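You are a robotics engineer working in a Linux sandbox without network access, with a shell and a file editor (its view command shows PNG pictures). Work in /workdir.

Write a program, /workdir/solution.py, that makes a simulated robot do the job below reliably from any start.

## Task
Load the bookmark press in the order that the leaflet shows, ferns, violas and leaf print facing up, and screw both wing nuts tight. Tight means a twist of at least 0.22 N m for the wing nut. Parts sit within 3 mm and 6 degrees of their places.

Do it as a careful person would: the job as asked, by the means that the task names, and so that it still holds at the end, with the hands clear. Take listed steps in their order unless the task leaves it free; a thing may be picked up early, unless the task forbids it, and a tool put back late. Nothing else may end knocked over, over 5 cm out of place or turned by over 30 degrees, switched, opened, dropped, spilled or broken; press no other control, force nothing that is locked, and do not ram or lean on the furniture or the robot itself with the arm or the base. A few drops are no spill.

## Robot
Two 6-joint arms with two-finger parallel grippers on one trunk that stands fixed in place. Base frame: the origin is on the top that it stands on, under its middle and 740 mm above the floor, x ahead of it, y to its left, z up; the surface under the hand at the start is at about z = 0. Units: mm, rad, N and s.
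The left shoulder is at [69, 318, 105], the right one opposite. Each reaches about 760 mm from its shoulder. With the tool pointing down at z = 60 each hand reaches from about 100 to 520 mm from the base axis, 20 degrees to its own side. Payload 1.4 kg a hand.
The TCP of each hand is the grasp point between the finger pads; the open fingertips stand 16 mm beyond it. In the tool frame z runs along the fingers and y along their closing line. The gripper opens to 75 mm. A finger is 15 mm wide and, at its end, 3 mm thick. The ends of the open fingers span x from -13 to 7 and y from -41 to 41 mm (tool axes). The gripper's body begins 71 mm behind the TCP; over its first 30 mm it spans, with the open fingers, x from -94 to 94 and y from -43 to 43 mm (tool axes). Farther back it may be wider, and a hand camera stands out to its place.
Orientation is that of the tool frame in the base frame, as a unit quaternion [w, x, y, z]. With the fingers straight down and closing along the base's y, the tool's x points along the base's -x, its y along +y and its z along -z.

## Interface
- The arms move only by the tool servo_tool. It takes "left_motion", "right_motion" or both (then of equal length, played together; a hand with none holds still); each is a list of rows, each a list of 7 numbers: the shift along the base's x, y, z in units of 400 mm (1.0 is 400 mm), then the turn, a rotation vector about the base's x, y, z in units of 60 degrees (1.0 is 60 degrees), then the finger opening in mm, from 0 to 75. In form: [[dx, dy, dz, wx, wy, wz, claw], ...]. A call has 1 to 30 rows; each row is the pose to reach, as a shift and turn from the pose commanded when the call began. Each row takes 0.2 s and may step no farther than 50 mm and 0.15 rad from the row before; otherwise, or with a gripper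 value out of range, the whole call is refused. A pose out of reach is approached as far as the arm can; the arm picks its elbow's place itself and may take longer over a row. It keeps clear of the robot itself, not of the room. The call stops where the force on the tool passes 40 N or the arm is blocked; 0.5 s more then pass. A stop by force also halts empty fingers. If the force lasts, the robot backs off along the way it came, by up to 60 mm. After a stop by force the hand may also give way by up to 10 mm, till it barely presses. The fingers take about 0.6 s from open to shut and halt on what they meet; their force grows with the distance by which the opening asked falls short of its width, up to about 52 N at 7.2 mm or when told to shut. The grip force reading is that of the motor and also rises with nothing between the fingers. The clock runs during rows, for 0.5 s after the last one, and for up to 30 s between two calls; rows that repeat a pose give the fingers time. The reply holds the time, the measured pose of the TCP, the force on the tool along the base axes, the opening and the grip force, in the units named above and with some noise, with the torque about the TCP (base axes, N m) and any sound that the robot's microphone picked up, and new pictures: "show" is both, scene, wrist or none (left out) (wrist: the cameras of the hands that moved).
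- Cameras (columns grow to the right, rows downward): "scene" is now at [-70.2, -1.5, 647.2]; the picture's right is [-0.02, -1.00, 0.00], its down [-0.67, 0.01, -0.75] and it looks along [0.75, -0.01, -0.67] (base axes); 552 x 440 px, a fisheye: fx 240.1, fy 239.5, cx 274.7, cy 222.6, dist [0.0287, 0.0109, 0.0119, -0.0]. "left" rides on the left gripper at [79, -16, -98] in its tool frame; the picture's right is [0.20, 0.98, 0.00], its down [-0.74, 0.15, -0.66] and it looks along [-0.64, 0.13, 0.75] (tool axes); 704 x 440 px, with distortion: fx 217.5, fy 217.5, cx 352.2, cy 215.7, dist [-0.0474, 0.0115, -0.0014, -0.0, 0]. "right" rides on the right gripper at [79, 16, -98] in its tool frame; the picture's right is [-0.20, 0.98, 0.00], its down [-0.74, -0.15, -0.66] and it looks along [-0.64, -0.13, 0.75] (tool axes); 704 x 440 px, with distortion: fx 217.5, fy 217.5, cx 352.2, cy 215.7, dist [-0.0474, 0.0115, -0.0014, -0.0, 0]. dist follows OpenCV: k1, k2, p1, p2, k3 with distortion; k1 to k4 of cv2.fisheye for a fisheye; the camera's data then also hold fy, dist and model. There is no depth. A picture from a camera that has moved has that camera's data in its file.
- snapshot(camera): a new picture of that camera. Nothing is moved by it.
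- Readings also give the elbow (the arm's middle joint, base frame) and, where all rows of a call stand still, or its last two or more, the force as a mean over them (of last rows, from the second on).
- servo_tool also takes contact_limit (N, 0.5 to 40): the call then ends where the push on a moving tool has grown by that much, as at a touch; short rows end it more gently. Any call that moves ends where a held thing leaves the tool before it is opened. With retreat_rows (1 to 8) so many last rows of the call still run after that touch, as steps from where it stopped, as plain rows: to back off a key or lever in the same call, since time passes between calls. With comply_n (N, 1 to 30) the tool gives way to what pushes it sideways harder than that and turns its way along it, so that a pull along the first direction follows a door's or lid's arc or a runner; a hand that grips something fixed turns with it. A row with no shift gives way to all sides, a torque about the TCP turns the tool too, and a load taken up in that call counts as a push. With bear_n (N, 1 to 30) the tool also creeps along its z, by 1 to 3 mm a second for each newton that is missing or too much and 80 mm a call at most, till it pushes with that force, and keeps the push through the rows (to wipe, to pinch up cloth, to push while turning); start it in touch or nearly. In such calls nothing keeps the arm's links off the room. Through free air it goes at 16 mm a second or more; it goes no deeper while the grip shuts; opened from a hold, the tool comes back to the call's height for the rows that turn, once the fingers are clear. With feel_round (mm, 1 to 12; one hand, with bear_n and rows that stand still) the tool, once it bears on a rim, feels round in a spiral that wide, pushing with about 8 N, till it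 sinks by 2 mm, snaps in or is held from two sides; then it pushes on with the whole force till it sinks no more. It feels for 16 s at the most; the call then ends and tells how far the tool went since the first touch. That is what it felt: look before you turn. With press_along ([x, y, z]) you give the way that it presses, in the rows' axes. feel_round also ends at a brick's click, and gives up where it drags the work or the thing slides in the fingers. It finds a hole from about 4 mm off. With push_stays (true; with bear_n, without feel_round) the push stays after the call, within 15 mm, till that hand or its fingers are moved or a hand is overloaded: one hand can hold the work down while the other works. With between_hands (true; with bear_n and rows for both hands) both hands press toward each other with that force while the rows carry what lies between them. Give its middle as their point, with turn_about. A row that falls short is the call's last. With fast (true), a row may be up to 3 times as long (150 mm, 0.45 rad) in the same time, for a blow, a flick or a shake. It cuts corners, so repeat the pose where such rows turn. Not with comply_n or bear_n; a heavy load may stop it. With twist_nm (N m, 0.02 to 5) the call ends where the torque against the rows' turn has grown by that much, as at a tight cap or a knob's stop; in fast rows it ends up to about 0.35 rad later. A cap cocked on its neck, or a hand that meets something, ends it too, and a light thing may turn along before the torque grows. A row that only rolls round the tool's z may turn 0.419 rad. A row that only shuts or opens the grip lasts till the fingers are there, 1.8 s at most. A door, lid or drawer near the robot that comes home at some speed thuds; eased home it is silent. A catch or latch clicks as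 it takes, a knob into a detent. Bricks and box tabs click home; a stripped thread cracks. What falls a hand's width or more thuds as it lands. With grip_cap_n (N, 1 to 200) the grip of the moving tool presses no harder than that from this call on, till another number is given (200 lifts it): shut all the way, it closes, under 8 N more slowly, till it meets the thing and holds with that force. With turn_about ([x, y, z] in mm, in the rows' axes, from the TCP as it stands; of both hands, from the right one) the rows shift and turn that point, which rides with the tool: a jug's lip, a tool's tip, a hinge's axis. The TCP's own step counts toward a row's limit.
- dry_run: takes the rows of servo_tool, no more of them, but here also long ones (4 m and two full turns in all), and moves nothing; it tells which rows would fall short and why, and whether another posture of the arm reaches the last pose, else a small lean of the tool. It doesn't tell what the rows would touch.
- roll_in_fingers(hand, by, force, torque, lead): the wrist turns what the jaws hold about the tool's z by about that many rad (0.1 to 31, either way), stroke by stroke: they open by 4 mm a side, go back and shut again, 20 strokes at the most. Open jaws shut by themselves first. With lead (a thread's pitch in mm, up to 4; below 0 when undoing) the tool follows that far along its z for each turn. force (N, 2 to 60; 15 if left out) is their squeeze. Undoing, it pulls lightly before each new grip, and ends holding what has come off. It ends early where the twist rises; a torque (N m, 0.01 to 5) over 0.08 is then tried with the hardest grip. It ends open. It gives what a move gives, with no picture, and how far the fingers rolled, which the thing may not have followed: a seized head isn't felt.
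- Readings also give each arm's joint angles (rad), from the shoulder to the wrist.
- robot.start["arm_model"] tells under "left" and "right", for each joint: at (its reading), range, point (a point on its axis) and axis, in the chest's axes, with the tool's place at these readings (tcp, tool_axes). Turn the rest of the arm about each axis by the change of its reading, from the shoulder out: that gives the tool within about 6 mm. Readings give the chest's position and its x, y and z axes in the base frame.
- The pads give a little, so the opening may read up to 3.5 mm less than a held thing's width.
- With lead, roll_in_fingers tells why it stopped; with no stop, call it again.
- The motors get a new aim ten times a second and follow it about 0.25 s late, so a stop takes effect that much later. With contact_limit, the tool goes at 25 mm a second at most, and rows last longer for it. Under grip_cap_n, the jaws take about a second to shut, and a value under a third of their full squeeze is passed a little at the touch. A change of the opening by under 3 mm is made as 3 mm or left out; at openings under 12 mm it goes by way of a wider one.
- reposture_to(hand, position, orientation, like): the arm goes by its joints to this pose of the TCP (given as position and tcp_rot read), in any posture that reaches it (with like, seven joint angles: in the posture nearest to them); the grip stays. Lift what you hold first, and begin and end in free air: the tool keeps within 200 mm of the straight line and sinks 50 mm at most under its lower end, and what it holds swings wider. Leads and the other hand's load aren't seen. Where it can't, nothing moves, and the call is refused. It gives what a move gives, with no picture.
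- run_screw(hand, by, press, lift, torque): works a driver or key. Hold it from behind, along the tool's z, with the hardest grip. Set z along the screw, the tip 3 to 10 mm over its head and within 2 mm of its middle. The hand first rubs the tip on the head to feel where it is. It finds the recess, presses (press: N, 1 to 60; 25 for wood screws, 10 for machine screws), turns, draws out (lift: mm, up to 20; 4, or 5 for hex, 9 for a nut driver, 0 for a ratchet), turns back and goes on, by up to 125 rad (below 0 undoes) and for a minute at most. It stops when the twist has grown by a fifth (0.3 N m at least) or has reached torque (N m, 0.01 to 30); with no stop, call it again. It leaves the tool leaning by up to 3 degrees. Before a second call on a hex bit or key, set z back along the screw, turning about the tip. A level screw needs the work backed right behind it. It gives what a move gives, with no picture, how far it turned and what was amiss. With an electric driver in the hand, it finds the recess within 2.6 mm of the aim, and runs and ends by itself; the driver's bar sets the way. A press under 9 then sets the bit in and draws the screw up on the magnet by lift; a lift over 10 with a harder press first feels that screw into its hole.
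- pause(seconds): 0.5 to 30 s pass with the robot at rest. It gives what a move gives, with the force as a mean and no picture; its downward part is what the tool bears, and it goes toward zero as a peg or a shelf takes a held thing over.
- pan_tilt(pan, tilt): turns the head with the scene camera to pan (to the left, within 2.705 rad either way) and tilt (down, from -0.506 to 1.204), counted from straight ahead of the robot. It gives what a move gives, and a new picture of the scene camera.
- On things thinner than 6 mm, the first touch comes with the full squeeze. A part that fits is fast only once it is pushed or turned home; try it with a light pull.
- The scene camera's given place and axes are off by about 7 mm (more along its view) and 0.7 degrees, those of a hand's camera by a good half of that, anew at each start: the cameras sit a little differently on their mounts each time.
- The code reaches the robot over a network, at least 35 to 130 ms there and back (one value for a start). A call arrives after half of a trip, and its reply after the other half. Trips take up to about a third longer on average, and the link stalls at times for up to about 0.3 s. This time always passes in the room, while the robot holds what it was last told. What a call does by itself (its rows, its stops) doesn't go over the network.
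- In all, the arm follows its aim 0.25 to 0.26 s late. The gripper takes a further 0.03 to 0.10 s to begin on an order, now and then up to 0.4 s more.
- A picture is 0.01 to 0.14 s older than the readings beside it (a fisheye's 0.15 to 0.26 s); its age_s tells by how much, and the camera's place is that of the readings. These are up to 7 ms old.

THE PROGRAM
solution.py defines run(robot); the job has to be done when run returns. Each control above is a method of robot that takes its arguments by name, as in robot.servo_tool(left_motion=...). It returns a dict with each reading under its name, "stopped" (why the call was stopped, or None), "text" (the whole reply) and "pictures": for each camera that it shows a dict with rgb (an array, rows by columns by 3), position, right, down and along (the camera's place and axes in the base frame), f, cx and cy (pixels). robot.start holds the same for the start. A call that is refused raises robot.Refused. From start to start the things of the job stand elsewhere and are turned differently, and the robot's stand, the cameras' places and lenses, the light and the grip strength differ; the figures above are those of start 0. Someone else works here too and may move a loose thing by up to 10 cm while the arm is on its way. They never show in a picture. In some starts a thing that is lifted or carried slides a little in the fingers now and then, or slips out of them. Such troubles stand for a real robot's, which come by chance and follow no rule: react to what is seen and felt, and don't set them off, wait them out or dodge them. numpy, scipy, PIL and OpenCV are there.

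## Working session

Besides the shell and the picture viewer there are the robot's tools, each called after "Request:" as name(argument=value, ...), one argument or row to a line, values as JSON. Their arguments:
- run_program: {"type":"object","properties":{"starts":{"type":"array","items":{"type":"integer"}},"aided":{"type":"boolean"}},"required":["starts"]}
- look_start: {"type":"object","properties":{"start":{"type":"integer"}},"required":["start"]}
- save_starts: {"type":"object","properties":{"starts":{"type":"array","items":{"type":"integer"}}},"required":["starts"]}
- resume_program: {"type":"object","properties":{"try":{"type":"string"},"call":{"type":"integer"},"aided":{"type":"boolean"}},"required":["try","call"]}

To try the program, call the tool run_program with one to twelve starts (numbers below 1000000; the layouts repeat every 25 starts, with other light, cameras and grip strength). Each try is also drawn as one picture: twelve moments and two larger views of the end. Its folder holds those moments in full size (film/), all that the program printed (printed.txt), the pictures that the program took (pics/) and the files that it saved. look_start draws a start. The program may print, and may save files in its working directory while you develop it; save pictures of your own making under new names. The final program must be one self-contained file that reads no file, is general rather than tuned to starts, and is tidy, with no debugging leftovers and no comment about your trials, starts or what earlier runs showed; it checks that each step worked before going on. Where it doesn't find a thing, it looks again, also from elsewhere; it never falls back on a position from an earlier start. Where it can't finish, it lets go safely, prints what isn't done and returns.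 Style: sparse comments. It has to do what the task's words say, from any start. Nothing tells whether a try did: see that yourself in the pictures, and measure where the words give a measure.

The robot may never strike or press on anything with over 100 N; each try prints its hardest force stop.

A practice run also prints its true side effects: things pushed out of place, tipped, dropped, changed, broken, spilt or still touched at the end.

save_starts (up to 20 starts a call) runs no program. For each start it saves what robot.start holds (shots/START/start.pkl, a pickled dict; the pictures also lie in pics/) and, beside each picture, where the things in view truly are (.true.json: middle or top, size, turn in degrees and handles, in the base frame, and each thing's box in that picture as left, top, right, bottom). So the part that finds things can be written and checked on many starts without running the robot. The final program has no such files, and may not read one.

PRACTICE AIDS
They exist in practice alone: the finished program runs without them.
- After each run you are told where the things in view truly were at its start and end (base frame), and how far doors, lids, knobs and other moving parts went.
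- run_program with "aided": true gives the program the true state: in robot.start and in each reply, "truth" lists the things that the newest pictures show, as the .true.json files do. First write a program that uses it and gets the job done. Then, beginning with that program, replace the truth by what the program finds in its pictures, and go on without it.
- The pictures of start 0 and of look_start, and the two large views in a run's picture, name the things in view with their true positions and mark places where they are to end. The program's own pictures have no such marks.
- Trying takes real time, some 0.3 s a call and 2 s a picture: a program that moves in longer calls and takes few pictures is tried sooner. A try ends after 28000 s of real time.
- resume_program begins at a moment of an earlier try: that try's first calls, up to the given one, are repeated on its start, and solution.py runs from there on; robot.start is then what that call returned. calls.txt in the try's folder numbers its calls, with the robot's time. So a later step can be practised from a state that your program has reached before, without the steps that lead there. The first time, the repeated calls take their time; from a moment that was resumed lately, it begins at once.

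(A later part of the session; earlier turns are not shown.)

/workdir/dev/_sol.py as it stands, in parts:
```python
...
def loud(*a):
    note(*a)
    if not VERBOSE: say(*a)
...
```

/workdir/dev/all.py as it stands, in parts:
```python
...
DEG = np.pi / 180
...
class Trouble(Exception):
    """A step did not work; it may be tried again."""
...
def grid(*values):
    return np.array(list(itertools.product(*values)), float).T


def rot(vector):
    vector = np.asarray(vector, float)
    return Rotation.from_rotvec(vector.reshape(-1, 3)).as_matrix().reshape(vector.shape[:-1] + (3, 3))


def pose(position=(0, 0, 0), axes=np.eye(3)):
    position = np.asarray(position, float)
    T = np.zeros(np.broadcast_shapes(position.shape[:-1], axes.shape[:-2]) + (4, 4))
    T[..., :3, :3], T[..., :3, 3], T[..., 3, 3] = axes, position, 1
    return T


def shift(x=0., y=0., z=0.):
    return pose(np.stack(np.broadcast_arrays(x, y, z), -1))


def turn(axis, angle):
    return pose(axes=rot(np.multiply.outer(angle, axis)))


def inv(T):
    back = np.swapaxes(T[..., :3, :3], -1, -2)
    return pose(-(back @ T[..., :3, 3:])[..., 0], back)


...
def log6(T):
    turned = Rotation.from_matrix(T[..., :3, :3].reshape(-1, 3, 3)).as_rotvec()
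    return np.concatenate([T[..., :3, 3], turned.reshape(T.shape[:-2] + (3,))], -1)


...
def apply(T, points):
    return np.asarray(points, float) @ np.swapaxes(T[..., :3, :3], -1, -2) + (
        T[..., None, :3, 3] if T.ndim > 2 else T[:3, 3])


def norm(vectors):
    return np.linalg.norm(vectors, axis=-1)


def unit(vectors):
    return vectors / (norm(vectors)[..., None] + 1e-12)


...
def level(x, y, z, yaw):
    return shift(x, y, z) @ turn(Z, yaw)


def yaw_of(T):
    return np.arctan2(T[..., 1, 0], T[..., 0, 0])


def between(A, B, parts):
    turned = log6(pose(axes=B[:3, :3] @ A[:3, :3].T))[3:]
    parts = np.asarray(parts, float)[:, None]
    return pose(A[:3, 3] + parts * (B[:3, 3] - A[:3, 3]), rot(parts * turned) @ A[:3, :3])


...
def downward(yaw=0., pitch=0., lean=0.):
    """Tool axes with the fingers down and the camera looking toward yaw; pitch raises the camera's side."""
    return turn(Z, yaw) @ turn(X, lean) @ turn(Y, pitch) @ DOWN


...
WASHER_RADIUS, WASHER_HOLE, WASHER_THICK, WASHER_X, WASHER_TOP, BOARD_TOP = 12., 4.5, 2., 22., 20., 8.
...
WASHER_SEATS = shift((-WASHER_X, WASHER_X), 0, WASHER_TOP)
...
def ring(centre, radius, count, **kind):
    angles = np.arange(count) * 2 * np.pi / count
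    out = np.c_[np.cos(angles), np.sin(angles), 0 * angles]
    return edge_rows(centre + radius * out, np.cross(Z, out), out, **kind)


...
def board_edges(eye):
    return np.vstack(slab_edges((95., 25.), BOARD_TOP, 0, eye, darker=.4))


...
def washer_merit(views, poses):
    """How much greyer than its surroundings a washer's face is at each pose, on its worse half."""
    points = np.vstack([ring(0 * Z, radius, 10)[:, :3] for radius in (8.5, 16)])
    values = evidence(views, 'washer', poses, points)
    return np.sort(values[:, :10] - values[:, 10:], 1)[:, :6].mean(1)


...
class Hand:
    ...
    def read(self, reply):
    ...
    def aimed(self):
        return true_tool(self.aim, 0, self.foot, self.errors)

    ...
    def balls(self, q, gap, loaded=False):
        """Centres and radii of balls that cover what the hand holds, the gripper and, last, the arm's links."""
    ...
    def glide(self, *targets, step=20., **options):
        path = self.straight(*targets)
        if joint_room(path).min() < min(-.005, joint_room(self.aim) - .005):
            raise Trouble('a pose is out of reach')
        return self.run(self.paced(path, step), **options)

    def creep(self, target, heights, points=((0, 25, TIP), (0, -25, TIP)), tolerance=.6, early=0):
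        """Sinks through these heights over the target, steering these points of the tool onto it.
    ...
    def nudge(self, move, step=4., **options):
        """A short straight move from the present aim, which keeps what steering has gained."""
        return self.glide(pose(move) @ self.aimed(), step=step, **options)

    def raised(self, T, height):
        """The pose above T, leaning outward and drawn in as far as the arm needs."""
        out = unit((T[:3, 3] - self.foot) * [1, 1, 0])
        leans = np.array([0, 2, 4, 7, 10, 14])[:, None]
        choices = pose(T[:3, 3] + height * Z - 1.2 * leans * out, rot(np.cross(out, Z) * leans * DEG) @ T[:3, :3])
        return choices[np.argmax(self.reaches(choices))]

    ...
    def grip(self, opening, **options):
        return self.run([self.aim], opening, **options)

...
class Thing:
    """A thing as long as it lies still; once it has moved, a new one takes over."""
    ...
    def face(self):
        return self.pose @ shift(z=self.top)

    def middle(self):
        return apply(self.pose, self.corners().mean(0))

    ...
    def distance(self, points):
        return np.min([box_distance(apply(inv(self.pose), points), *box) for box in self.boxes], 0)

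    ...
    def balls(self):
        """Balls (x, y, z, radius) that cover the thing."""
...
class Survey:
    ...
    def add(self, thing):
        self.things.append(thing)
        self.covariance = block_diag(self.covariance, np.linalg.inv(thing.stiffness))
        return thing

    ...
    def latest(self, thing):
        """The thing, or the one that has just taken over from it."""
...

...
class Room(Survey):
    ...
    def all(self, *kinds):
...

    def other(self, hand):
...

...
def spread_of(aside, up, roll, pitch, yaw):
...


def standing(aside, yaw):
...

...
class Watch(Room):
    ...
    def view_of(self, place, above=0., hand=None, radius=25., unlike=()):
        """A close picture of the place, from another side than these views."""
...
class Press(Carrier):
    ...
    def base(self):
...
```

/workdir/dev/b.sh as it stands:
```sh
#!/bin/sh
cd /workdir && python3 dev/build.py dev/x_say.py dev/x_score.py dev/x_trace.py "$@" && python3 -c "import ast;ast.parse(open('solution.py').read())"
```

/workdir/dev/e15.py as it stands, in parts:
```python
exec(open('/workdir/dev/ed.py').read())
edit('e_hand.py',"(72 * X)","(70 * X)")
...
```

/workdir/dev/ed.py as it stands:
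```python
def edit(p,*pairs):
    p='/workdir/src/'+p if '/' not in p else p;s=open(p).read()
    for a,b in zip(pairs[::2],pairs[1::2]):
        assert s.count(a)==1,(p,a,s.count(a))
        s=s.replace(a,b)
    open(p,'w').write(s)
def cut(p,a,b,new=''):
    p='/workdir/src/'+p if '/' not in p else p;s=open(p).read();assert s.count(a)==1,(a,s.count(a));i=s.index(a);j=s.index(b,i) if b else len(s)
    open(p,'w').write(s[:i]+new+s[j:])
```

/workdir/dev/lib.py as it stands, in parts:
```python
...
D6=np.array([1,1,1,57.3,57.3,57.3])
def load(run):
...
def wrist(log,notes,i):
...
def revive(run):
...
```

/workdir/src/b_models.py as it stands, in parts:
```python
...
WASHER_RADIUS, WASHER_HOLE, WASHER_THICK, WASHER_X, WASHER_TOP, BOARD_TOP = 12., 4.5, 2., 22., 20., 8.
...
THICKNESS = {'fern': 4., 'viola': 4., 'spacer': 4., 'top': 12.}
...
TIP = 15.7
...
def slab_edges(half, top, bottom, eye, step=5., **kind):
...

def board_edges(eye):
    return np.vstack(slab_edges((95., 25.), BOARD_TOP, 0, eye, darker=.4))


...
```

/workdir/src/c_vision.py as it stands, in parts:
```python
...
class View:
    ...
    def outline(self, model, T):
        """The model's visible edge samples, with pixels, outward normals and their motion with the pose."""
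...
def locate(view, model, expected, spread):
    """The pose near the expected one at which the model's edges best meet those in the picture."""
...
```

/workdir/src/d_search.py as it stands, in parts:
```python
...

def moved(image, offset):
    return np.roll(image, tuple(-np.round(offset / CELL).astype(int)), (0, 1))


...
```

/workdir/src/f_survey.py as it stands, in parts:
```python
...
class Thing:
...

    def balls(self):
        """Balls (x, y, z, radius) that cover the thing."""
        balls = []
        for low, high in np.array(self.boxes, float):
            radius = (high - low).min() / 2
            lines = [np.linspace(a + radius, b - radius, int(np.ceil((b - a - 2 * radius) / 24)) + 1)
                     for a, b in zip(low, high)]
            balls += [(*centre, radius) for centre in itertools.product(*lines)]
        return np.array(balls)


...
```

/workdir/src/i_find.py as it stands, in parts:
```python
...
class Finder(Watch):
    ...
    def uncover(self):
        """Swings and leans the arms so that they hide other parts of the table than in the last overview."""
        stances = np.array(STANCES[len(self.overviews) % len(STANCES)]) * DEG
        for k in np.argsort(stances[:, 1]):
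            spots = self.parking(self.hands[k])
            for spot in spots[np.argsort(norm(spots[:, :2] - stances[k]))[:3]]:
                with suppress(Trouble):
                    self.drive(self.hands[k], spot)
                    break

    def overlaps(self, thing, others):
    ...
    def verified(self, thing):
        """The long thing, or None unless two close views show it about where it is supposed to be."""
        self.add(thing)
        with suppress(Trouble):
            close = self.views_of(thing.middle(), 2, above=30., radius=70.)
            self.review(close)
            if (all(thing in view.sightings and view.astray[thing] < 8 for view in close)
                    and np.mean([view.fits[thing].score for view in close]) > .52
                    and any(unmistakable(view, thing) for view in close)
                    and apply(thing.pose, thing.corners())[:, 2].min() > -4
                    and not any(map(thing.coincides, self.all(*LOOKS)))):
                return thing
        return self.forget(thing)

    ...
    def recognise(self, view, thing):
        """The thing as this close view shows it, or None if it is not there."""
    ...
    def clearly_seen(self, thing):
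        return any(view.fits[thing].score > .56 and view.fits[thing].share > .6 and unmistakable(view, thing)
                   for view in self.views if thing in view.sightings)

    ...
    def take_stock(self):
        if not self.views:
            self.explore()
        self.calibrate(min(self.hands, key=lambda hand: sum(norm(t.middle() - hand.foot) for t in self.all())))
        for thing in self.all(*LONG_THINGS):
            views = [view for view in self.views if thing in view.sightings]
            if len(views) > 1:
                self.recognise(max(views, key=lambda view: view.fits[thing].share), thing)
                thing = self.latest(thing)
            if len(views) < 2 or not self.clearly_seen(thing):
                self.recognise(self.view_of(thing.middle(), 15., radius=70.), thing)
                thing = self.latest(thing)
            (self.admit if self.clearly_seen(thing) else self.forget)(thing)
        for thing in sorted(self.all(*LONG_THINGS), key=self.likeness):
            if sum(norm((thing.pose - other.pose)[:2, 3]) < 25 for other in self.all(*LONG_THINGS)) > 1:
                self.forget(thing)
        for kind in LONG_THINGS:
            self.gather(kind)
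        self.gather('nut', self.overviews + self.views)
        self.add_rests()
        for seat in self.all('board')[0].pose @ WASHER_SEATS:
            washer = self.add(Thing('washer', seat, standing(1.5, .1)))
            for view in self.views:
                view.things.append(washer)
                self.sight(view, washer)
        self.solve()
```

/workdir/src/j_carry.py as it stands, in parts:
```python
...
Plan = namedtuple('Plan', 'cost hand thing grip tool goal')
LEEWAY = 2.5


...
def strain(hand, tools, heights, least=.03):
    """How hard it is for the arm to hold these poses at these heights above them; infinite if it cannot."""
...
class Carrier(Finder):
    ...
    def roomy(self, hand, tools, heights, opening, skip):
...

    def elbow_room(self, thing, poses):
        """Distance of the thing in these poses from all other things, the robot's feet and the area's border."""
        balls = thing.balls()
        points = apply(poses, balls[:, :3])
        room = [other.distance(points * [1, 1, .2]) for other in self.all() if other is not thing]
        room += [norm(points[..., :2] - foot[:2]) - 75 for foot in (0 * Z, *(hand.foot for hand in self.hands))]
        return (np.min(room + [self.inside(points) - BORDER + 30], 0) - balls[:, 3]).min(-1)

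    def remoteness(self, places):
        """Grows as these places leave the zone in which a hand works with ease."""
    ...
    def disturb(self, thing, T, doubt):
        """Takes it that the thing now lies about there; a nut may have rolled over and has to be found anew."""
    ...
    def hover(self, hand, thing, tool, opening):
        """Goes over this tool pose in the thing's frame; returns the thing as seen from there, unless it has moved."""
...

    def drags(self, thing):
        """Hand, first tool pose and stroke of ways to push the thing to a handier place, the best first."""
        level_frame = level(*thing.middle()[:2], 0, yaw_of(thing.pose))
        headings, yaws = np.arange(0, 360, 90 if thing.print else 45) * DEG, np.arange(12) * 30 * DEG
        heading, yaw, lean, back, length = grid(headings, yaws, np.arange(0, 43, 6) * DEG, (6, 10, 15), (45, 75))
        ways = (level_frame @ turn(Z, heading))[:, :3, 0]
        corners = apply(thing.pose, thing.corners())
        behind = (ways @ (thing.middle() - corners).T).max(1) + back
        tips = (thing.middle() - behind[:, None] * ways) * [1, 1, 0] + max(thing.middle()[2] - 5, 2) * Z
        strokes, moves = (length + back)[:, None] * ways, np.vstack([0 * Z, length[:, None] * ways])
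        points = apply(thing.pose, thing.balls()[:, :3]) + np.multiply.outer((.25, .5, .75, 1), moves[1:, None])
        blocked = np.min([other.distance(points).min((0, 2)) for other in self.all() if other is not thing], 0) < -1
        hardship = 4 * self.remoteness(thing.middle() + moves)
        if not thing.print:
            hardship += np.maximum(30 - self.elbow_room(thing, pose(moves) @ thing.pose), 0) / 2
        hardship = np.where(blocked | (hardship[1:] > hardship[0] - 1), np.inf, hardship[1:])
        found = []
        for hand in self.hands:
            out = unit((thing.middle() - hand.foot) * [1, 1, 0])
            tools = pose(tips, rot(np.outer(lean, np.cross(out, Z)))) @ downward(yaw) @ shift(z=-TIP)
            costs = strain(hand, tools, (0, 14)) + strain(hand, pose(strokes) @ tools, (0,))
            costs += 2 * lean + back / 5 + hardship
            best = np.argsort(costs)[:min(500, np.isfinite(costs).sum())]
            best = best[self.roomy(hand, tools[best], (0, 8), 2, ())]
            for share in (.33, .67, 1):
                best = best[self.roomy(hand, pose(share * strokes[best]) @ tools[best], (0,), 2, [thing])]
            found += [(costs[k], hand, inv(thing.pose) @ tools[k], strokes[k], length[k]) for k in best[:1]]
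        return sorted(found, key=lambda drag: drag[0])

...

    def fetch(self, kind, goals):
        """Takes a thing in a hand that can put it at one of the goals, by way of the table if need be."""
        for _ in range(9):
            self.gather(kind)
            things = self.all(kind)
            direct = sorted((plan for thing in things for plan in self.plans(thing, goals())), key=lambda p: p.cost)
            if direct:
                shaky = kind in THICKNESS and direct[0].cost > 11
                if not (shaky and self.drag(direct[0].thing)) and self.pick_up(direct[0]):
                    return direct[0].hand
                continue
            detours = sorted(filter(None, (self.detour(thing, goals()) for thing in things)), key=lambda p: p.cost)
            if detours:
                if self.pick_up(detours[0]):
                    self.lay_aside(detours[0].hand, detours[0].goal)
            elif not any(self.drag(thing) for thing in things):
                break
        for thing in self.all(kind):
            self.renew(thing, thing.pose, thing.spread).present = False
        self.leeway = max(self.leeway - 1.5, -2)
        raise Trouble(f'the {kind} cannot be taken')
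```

View /workdir/a.png

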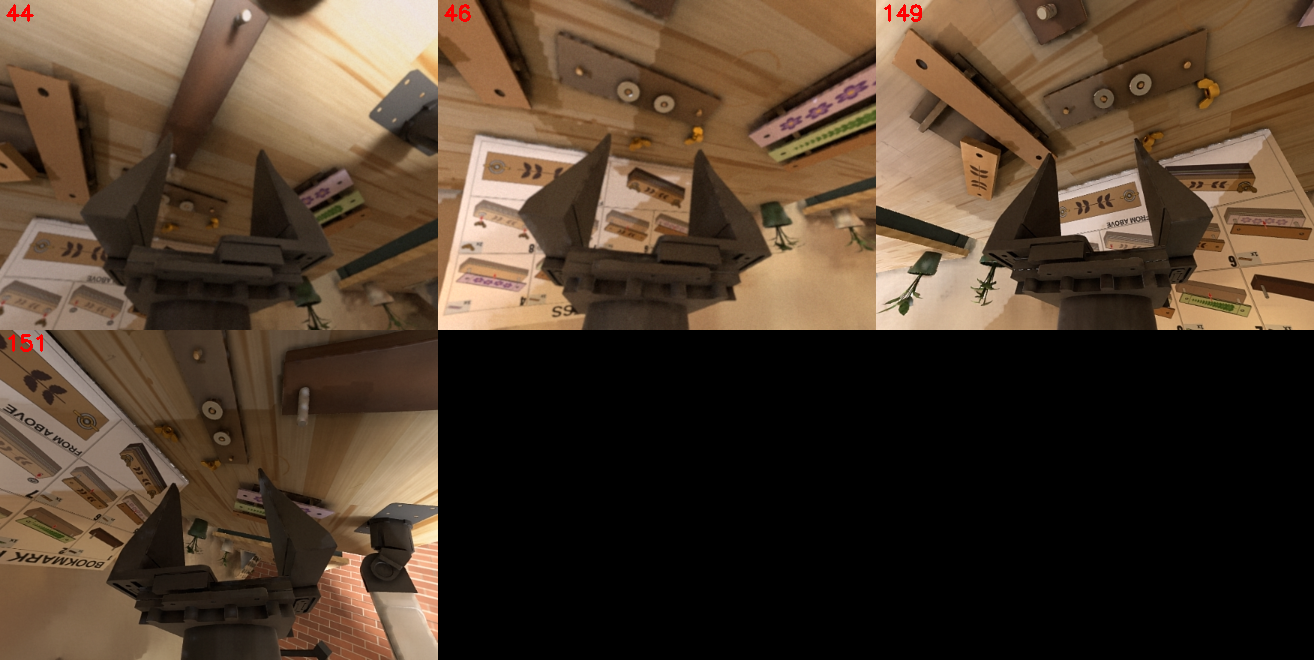

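```bash
cd /workdir && for k in board base; do echo $k; grep -h "see $k" runs/0[45]*/trace.txt | awk '{n=substr($1,2)+0; if (n<70) {s=$5; if ($6=="renewed") s=$7; split(s,a,"/"); print a[1]}}' | sort -n | awk '{v[NR]=$1} END{for(i=1;i<=12;i++) printf v[i]" "; print "... med",v[int(NR/2)],"n",NR}'; done; grep -c "search board" runs/0[45]*/trace.txt | grep -v ":0"; ls runs/0[45]*/trace.txt | wc -l; grep -A1 "search board" runs/0[45]*/trace.txt | cut -c1-90
```

```text
board
0.34 0.41 0.42 0.43 0.44 0.46 0.47 0.47 0.49 0.51 0.51 0.53 ... med 0.69 n 68
base
0.50 0.51 0.52 0.54 0.54 0.54 0.56 0.56 0.56 0.57 0.57 0.57 ... med 0.65 n 99
runs/058_start160/trace.txt:1
runs/058_start172/trace.txt:1
58
runs/058_start160/trace.txt:#46 search board
runs/058_start160/trace.txt-#50 found board [400.5 -333.1 8.1]
--
runs/058_start172/trace.txt:#67 search board
runs/058_start172/trace.txt-#151 found board [358.3 -6.4 9.7]
```

```bash
cd /workdir/dev && sed -n '/^def agreement/,$p' ../src/c_vision.py | head -120; cat > q7.py <<'EOF'
from lib import *
def pegs(eye):
    rows=[board_edges(eye)]
    for s in (1,-1):
        rows+= [ring(np.array([s*75,0,22.]),3.7,12,darker=0.)]
    return np.vstack(rows)
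def withw(eye):
    return np.vstack([board_edges(eye)]+[ring(T[:3,3],WASHER_RADIUS,16) for T in WASHER_SEATS])
for run in ['058_start172','058_start160','058_start151','058_start164','057_start159','057_start157','057_start174','057_start155','056_start301']:
    log,notes=load(run)
    T=[t for k,t,*_ in notes['things'] if k=='board'][-1]
    out=[]
    for v in notes['views']:
        if v[0]>152 or norm(v[1][:3,3]-T[:3,3])>330 or len(out)>9: continue
        w=wrist(log,notes,v[0])
        if w.outline(board_edges,T)[4]<.8: continue
        fs=[locate(w,m,T,spread_of(1.5,1,.5,.5,.7)) for m in (board_edges,pegs,withw)]
        out.append([f.score for f in fs]+[washer_merit([w],fs[0].pose@WASHER_SEATS).min(),norm((fs[0].pose-fs[2].pose)[:3,3])])
    out=np.array(out); print(run,len(out),out.min(0),np.median(out,0),out.max(0))
EOF
python3 q7.py
```

```text
def agreement(field, normals, darker):
    nx, ny = normals[..., 0], normals[..., 1]
    along = field[..., 0] * (nx * nx - ny * ny) + field[..., 1] * 2 * nx * ny
    return along + darker * np.minimum(field[..., 2] * nx + field[..., 3] * ny, 0) * 1.5


class View:
    """One picture, the pose of its camera and the part of it that is not hidden."""

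    def __init__(self, picture, camera=None):
        self.lens = picture
        u, _, v = np.linalg.svd(np.c_[picture['right'], picture['down'], picture['along']])
        self.camera = pose(picture['position'], u @ v) if camera is None else camera
        self.open = np.pad(np.ones(np.subtract(picture['rgb'].shape[:2], 6), np.uint8), 3)
        self.reach = 1150 if picture['model'] == 'fisheye' else 560

    @lru_cache(12)
    def rgb(self, sigma=.6):
        rgb = self.lens['rgb'].astype(np.float32)
        return blur(rgb, sigma) if sigma else rgb

    @lru_cache(20)
    def field(self, sigma):
        return blur(self.field(0), sigma) if sigma else edge_field(self.rgb(0))

    def shows(self, where):
        return sample(self.open, where) > 0

    def pixels(self, local):
        lens, k = self.lens, self.lens['dist']
        if lens['model'] == 'fisheye':
            across = norm(local[..., :2]) + 1e-9
            a = np.minimum(np.arctan2(across, local[..., 2]), 1.6)
            scale = a * (1 + k[0] * a ** 2 + k[1] * a ** 4 + k[2] * a ** 6 + k[3] * a ** 8) / across
            x, y = local[..., 0] * scale, local[..., 1] * scale
        else:
            u, v = (local[..., i] / np.maximum(local[..., 2], 1) for i in (0, 1))
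            r2 = np.minimum(u * u + v * v, 6)
            scale = 1 + k[0] * r2 + k[1] * r2 ** 2 + k[4] * r2 ** 3
            x = u * scale + 2 * k[2] * u * v + k[3] * (r2 + 2 * u * u)
            y = v * scale + k[2] * (r2 + 2 * v * v) + 2 * k[3] * u * v
        return np.clip(np.stack([lens['cx'] + lens['f'] * x, lens['cy'] + lens['fy'] * y], -1), -5000, 5000)

    def project(self, T, points):
        return self.pixels(apply(inv(self.camera) @ T, points))

    def covers(self, points, share=1., hidden=False):
        """Which points are near enough to be made out and, unless hidden ones count, in plain sight."""
        local = apply(inv(self.camera), points)
        near = (local[..., 2] > 20) & (norm(local) < share * self.reach)
        return near if hidden else near & self.shows(self.pixels(local))

    def hide(self, T, corners, margin=3):
        local = apply(inv(self.camera) @ T, corners)
        local = (local[:, None] + np.linspace(0, 1, 7)[:, None, None, None] * (local - local[:, None])).reshape(-1, 3)
        local = local[local[:, 2] > 5]
        if len(local) > 2:
            hull = cv2.convexHull(self.pixels(local).round().astype(np.int32))
            cv2.fillConvexPoly(self.open, hull, 0)
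            cv2.polylines(self.open, [hull], True, 0, 2 * margin + 1)

    def hide_balls(self, centres, radii):
        local = apply(inv(self.camera), centres)
        ways = unit(box_corners((-1, -1, -1), (1, 1, 1)))
        ways = np.vstack([ways, np.eye(3), -np.eye(3)])
        for centre, radius in zip(local, radii):
            if centre[2] > radius:
                cv2.fillConvexPoly(self.open, cv2.convexHull(self.pixels(centre + radius * ways).astype(np.int32)), 0)

    def eye(self, T):
        return apply(inv(T), self.camera[:3, 3])

    def outline(self, model, T):
        """The model's visible edge samples, with pixels, outward normals and their motion with the pose."""
        rows = model(self.eye(T))
        where = self.project(T, rows[:, :3])
        shown = self.shows(where)
        share = rows[shown, 10].sum() / rows[:, 10].sum()
        rows, where = rows[shown], where[shown]
        slope = np.stack([self.project(T, rows[:, :3] + .01 * axis) - where for axis in (X, Y, Z)], -1) / .01
        along = unit((slope @ rows[:, 3:6, None])[..., 0])
        normals = along[:, ::-1] * [1, -1]
        normals *= np.where((normals * (slope @ rows[:, 6:9, None])[..., 0]).sum(1) < 0, -1, 1)[:, None]
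        motion = np.concatenate([slope, np.cross(rows[:, None, :3], slope)], -1)
        return rows, where, normals, motion, share

    def nearest_edges(self, where, normals, darker, reach):
        steps = np.arange(-reach - 1, reach + 1.01, .5)
        line = where[:, None] + steps[:, None] * normals[:, None]
        aside = (normals[:, ::-1] * [1, -1])[:, None]
        profile = sum(sample(self.rgb(), line + k * aside) for k in (-.8, 0, .8)) / 3
        change = profile[:, 2:] - profile[:, :-2]
        grey = change.mean(2, keepdims=True)
        size = norm(grey + 1.5 * (change - grey))
        size *= np.where(grey[..., 0] < 0, 1 - darker[:, None], 1)
        contrast = (size / (profile[:, 1:-1].mean(2) + 30))[:, 1:-1]
        peak = (size[:, 1:-1] >= size[:, 2:]) & (size[:, 1:-1] > size[:, :-2])
        merit = peak * contrast / (contrast + .12) * np.exp(-.5 * (steps[2:-2] / (.6 * reach)) ** 2)
        i, k = np.arange(len(where)), merit.argmax(1)
        a, b, c = size[i, k], size[i, k + 1], size[i, k + 2]
        offsets = steps[k + 2] + np.clip(.25 * (a - c) / np.minimum(a - 2 * b + c, -1e-6), -.25, .25)
        return offsets, peak[i, k] * contrast[i, k] ** 2 / (contrast[i, k] ** 2 + .05 ** 2)


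class Fit:
    def __init__(self, pose, information, score, share):
        self.pose, self.information, self.score, self.share = pose, information, score, share


def covariance(spread):
    spread = np.asarray(spread, float)
    return np.diag(spread ** 2) if spread.ndim == 1 else spread


def refine(view, model, T, expected, spread, reaches=(3, 2, 2, 1.5, 1.5)):
    stiffness = np.linalg.inv(covariance(spread))
    for reach in reaches:
        rows, where, normals, motion, share = view.outline(model, T)
        if len(rows) < 8:
            return Fit(T, np.zeros((6, 6)), 0., 0.)
058_start172 10 [0.27 0.22 0.39 0.15 0.08] [0.46 0.39 0.55 0.32 0.16] [0.65 0.55 0.71 0.65 4.54]
058_start160 7 [ 0.39  0.32  0.39 -0.01  0.09] [0.49 0.41 0.56 0.29 0.27] [0.66 0.54 0.62 0.54 3.97]
058_start151 7 [0.31 0.22 0.37 0.03 0.05] [0.72 0.59 0.75 0.56 0.1 ] [0.83 0.68 0.85 0.74 3.65]
058_start164 6 [0.7  0.57 0.68 0.3  0.07] [0.72 0.62 0.7  0.37 0.23] [0.82 0.76 0.77 0.5  0.41]
057_start159 5 [0.35 0.33 0.48 0.53 0.05] [0.6  0.49 0.64 0.6  0.08] [0.8  0.67 0.79 0.62 0.81]
057_start157 7 [0.39 0.34 0.5  0.   0.12] [0.64 0.54 0.66 0.47 0.2 ] [0.69 0.58 0.7  0.6  0.41]
057_start174 10 [0.58 0.48 0.62 0.28 0.02] [0.73 0.62 0.76 0.59 0.12] [0.85 0.72 0.83 0.69 1.35]
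057_start155 1 [0.67 0.61 0.69 0.52 0.09] [0.67 0.61 0.69 0.52 0.09] [0.67 0.61 0.69 0.52 0.09]
056_start301 10 [ 0.12  0.1   0.12 -0.08  0.03] [0.65 0.56 0.69 0.3  0.24] [0.87 0.74 0.76 0.65 1.98]
```

```bash
cd /workdir && cat > /tmp/e.py <<'EOF'
exec(open('dev/ed.py').read())
edit('b_models.py', '''def board_edges(eye):
    return np.vstack(slab_edges((95., 25.), BOARD_TOP, 0, eye, darker=.4))
''', '''def board_edges(eye, seats=WASHER_SEATS):
    washers = [ring(seat[:3, 3], WASHER_RADIUS, 16) for seat in seats if norm(eye) < 400]
    return np.vstack(slab_edges((95., 25.), BOARD_TOP, 0, eye, darker=.4) + washers)
''')
edit('d_search.py', '''def moved(image''', '''def clarity(view, thing):
    """How well the thing's outline fits; the faint nut board is also known by the washers on it."""
    washers = washer_merit([view], thing.pose @ WASHER_SEATS).mean() if thing.kind == 'board' else 0
    return view.fits[thing].score + np.clip(washers - .1, 0, .15)


def moved(image''')
edit('i_find.py', "np.mean([view.fits[thing].score for view in close]) > .52", "np.mean([clarity(view, thing) for view in close]) > .52",
 "any(view.fits[thing].score > .56 and", "any(clarity(view, thing) > .56 and",
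'''                self.recognise(self.view_of(thing.middle(), 15., radius=70.), thing)
                thing = self.latest(thing)
''', '''                with suppress(Trouble):
                    self.recognise(self.view_of(thing.middle(), 15., radius=70.), thing)
                thing = self.latest(thing)
''',
'''        for seat in self.all('board')[0].pose @ WASHER_SEATS:
''', '''        board = self.all('board')[0]
        board.model = partial(board_edges, seats=())
        for seat in board.pose @ WASHER_SEATS:
''')
cut('j_carry.py', '    def drags(self', '    def fetch(self', '''    def crowding(self, thing, poses):
        """Grows as other things leave the fingers less room; a plate needs it only somewhere along its length."""
        if not thing.print:
            return np.maximum(30 - self.elbow_room(thing, poses), 0) / 2
        spots = apply(poses, grid((-72, -25, 25, 72), (-32, 32), (0,)).T)
        room = np.min([other.distance(spots) for other in self.all() if other is not thing], 0)
        return np.maximum(14 - room.reshape(-1, 4, 2).min(2), 0).mean(1)

    def drags(self, thing):
        """Ways to slide the thing to a handier place, the best first: pushed from behind or, a plate, by its face."""
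        level_frame = level(*thing.middle()[:2], 0, yaw_of(thing.pose))
        headings, yaws = np.arange(0, 360, 90 if thing.print else 45) * DEG, np.arange(12) * 30 * DEG
        backs = (6, 10, 15) + (0,) * (thing.kind in THICKNESS)
        heading, yaw, lean, back, length = grid(headings, yaws, np.arange(0, 43, 6) * DEG, backs, (25, 45, 75))
        ways = (level_frame @ turn(Z, heading))[:, :3, 0]
        corners = apply(thing.pose, thing.corners())
        behind = (ways @ (thing.middle() - corners).T).max(1) + back
        tips = (thing.middle() - behind[:, None] * ways) * [1, 1, 0] + max(thing.middle()[2] - 5, 2) * Z
        tips[back == 0] = thing.pose[:3, 3] + 6 * Z
        moves = np.vstack([0 * Z, length[:, None] * ways])
        points = apply(thing.pose, thing.balls()[:, :3]) + np.multiply.outer((.25, .5, .75, 1), moves[1:, None])
        blocked = np.min([other.distance(points).min((0, 2)) for other in self.all() if other is not thing], 0) < -1
        hardship = 4 * self.remoteness(thing.middle() + moves) + self.crowding(thing, pose(moves) @ thing.pose)
        hardship = np.where(blocked | (hardship[1:] > hardship[0] - 1), np.inf, hardship[1:])
        strokes, found = (length + back)[:, None] * ways, []
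        for hand in self.hands:
            out = unit((thing.middle() - hand.foot) * [1, 1, 0])
            tools = pose(tips, rot(np.outer(lean, np.cross(out, Z)))) @ downward(yaw) @ shift(z=-TIP)
            costs = strain(hand, tools, (0, 14)) + strain(hand, pose(strokes) @ tools, (0,))
            costs += 2 * lean + np.where(back, back / 5, 5) + hardship
            best = np.argsort(costs)[:min(700, np.isfinite(costs).sum())]
            best = best[self.roomy(hand, tools[best], (0, 8), 2, ())]
            for share in (.33, .67, 1):
                best = best[self.roomy(hand, pose(share * strokes[best]) @ tools[best], (0,), 2, [thing])]
            found += [Drag(costs[k], hand, inv(thing.pose) @ tools[k], ways[k], back[k], length[k]) for k in best[:1]]
        return sorted(found, key=lambda drag: drag.cost)

    def drag(self, thing):
        for _, hand, tool, way, back, length in self.drags(thing):
            thing = self.hover(hand, thing, tool, 40.)
            if thing:
                hand.grip(0, grip_cap_n=10)
                hand.creep(thing.pose @ tool, (14, 9, 5, 2, 0), [(0, 0, TIP)])
                self.disturb(thing, pose(length * way) @ thing.pose, 8)
                if not back:
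                    hand.nudge(-11 * Z)
                hand.nudge((back + length) * way, 6.)
                hand.glide(pose(12 * Z - 4 * way) @ hand.aimed(), hand.raised(hand.aimed(), 50))
                hand.grip(60)
            return True
        return False

''')
edit('j_carry.py', "LEEWAY = 2.5\n", "Drag = namedtuple('Drag', 'cost hand tool way back length')\nLEEWAY = 2.5\n",
 '"""Grows as other things leave the fingers less room; a plate needs it only somewhere along its length."""', '"""Grows as other things leave the fingers less room beside the thing in these poses."""')
EOF
python3 /tmp/e.py && cd dev && cat > q8.py <<'EOF'
from lib import *
J,log,notes=revive(sys.argv[1]); t=J.all(sys.argv[2])
if not t: t=[J.add(Thing(k,T,standing(1,1))) for k,T,*_ in [x for x in notes['things'] if x[0]==sys.argv[2]][-1:]]
t=t[0]; print(t.pose[:3], log6(inv(J.all('base')[0].pose)@t.pose)*D6)
t0=time.time()
for d in J.drags(t): print(d.cost,d.hand.name,d.way,d.back,d.length)
print(time.time()-t0)
EOF
python3 q8.py 058_start172 fern; python3 v2.py 058_start172 214 219 221
```

```text
[[  0.78  -0.62  -0.05 257.77]
 [  0.62   0.78   0.   -87.24]
 [  0.04  -0.03   1.     8.58]] [  -1.52   54.66    8.22   -3.23    2.26 -179.82]
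21.14688199219322 right [0.78 0.63 0.  ] 15.0 45.0
21.68457927691059 left [0.78 0.63 0.  ] 10.0 45.0
2.088526725769043
217 bookm[209, -47, 29]/0 fern [244, -89, 7]/3 corru[304, -173, 18]/0 viola[277, 218, 18]/0 corru[332, 369, 18]/0 press[375, -294, 20]/8
219 bookm[209, -47, 29]/0 fern [244, -89, 7]/3 corru[304, -173, 18]/0 viola[277, 218, 18]/0 corru[332, 369, 18]/0 press[375, -294, 20]/8
221 bookm[209, -47, 29]/0 fern [244, -89, 7]/3 corru[304, -173, 18]/0 viola[277, 218, 18]/0 corru[332, 369, 18]/0 press[375, -294, 20]/8
```

View /workdir/a.png

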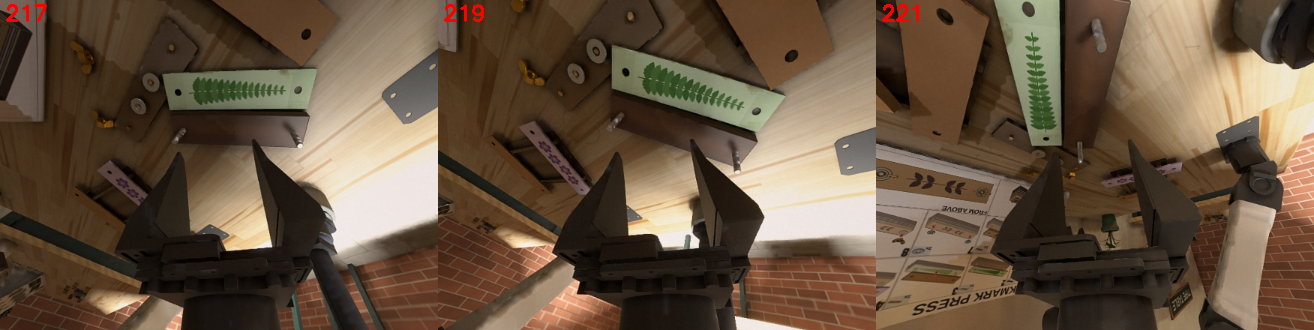

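```bash
cd /workdir && cat > /tmp/e.py <<'EOF'
exec(open('dev/ed.py').read())
edit('f_survey.py', "    def balls(self):", "    def balls(self, step=24):", "(b - a - 2 * radius) / 24)", "(b - a - 2 * radius) / step)")
cut('j_carry.py', '    def crowding(self', '    def drag(self', '''    def crowding(self, thing, poses):
        """Grows as other things leave the fingers less room beside the thing in these poses."""
        if not thing.print:
            return np.maximum(30 - self.elbow_room(thing, poses), 0) / 2
        room = self.off_others(thing, apply(poses, grid((-72, -25, 25, 72), (-32, 32), (0,)).T))
        lack = np.maximum(14 - room.reshape(-1, 4, 2).min(2), 0)
        return lack.min(1) + lack.mean(1)

    def slides(self, thing):
        """Direction, length and remaining hardship of the free slides that bring the thing to a handier place."""
        heading, length = grid(np.arange(0, 360, 90 if thing.print else 45) * DEG, (0, 18, 45, 75))
        ways = turn(Z, yaw_of(thing.pose) + heading)[:, :3, 0]
        moves = length[:, None] * ways
        points = apply(thing.pose, thing.balls(7)[:, :3]) + np.multiply.outer((.25, .5, .75, 1), moves[:, None])
        room = self.off_others(thing, points).min((0, 2))
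        hardship = 4 * self.remoteness(thing.middle() + moves) + self.crowding(thing, pose(moves) @ thing.pose)
        good = (room > min(room[0] - .2, -1)) & (hardship < hardship[0] - 1)
        return ways[good], length[good], hardship[good]

    def drags(self, thing):
        """Ways to slide the thing, the best first: pushed from a little way back, or a plate by bearing on its face."""
        slides, found = self.slides(thing), []
        if not len(slides[0]):
            return []
        backs = (6, 10, 15) + (0,) * (thing.kind in THICKNESS)
        slide, yaw, lean, back = grid(range(len(slides[0])), np.arange(12) * 30 * DEG, np.arange(0, 43, 6) * DEG, backs)
        ways, length, hardship = (values[slide.astype(int)] for values in slides)
        behind = (ways @ (thing.middle() - apply(thing.pose, thing.corners())).T).max(1) + back
        tips = (thing.middle() - behind[:, None] * ways) * [1, 1, 0] + max(thing.middle()[2] - 5, 2) * Z
        tips[back == 0] = thing.pose[:3, 3] + 6 * Z
        strokes = (length + back)[:, None] * ways
        for hand in self.hands:
            out = unit((thing.middle() - hand.foot) * [1, 1, 0])
            tools = pose(tips, rot(np.outer(lean, np.cross(out, Z)))) @ downward(yaw) @ shift(z=-TIP)
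            costs = strain(hand, tools, (0, 14)) + strain(hand, pose(strokes) @ tools, (0,))
            costs += 2 * lean + np.where(back, back / 5, 5) + hardship
            best = np.argsort(costs)[:min(900, np.isfinite(costs).sum())]
            best = best[self.roomy(hand, tools[best], (0, 8), 2, ())]
            for share in (.33, .67, 1):
                best = best[self.roomy(hand, pose(share * strokes[best]) @ tools[best], (0,), 2, [thing])]
            found += [Drag(costs[k], hand, inv(thing.pose) @ tools[k], ways[k], back[k], length[k]) for k in best[:1]]
        return sorted(found, key=lambda drag: drag.cost)

''')
edit('j_carry.py', '''    def elbow_room(self''', '''    def off_others(self, thing, points):
        return np.min([other.distance(points) for other in self.all() if other is not thing], 0)

    def elbow_room(self''', '''        room = [other.distance(points * [1, 1, .2]) for other in self.all() if other is not thing]
''', '''        room = [self.off_others(thing, points * [1, 1, .2])]
''')
EOF
python3 /tmp/e.py && cd dev && python3 q8.py 058_start172 fern; sed -n 30,60p p1.py
```

```text
[[  0.78  -0.62  -0.05 257.77]
 [  0.62   0.78   0.   -87.24]
 [  0.04  -0.03   1.     8.58]] [  -1.52   54.66    8.22   -3.23    2.26 -179.82]
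14.665035305462975 right [ 0.63 -0.78  0.  ] 0.0 18.0
16.208803249802305 left [ 0.63 -0.78  0.  ] 0.0 18.0
0.799403190612793
        for t in things:
            g=J.drags(t)
            if g: _,h,tool,stroke,length=g[0];s+=f'drag{length:.0f}/{tilt_of(t.pose@tool)/DEG:.0f}>';J.renew(t,pose(length*unit(stroke))@t.pose,t.spread);break
        else: break
    if things: things[0].present=False
    return s+'FAIL',None
if __name__=='__main__':
  for n in map(int,sys.argv[1:]) if sys.argv[1:] else range(25):
    J=job(n);t0=time.time();out=[]
    def mp(poses,costs):
        b=J.base;s,p=sim_fetch(J,'base',lambda:Goals(poses,costs,(0,14),tilt_beyond(20),J.hands))
        if p: m=log6(inv(b.pose)@p.goal);out.append(f'base {s} {norm(m[:2]):.0f}mm {m[5]/DEG:.0f}deg');J.add(settled(b,p.goal))
        else: b.present=True;out.append('base FAIL')
    J.move_press=mp
    try: J.place_press()
    except Trouble as e: out.append(str(e))
    for k in LAYERS:
        if J.all(k): out.append(k[:2]+':'+sim_fetch(J,k,partial(J.over_studs,k))[0])
        J.touched(k)
    for k in('washer','nut'):
        for side in(1,-1):
            try:
                if J.all(k): out.append(k[:2]+':'+sim_fetch(J,k,partial(J.over_studs,k,side))[0])
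            except Trouble as e: out.append(str(e))
    print(n,*out,f'{time.time()-t0:.0f}s',flush=True)
```

```bash
cd /workdir && sed -i 's/_,h,tool,stroke,length=g\[0\]/_,h,tool,stroke,back,length=g[0]/' dev/p1.py && cat > dev/x_side.py <<'EOF'


_so = Press.slip_over
_DONE = []
_RNG = np.random.default_rng()
def _aside(s, hand, side, goal):
    if hand.held.kind not in _DONE:
        _DONE.append(hand.held.kind)
        over = shift(z=12) @ s.base.pose @ goal @ inv(hand.grasp)
        if _RNG.random() < .4: hand.glide(between(hand.aimed(), over, np.array([_RNG.random()]))[0])
        T = hand.tool() @ hand.grasp
        loud('DROP', hand.held.kind, apply(inv(s.base.pose), T[:3, 3]))
        hand.grip(hand.gap + 8, may_stop=True); hand.grip(0, may_stop=True)
        raise Trouble('test drop')
    if len(REC.log) > 1500: raise SystemExit
    return _so(s, hand, side, goal)
Press.slip_over = _aside
Press.screw = lambda *a: None
EOF
dev/b.sh dev/x_side.py
```

```text
(no output)
```

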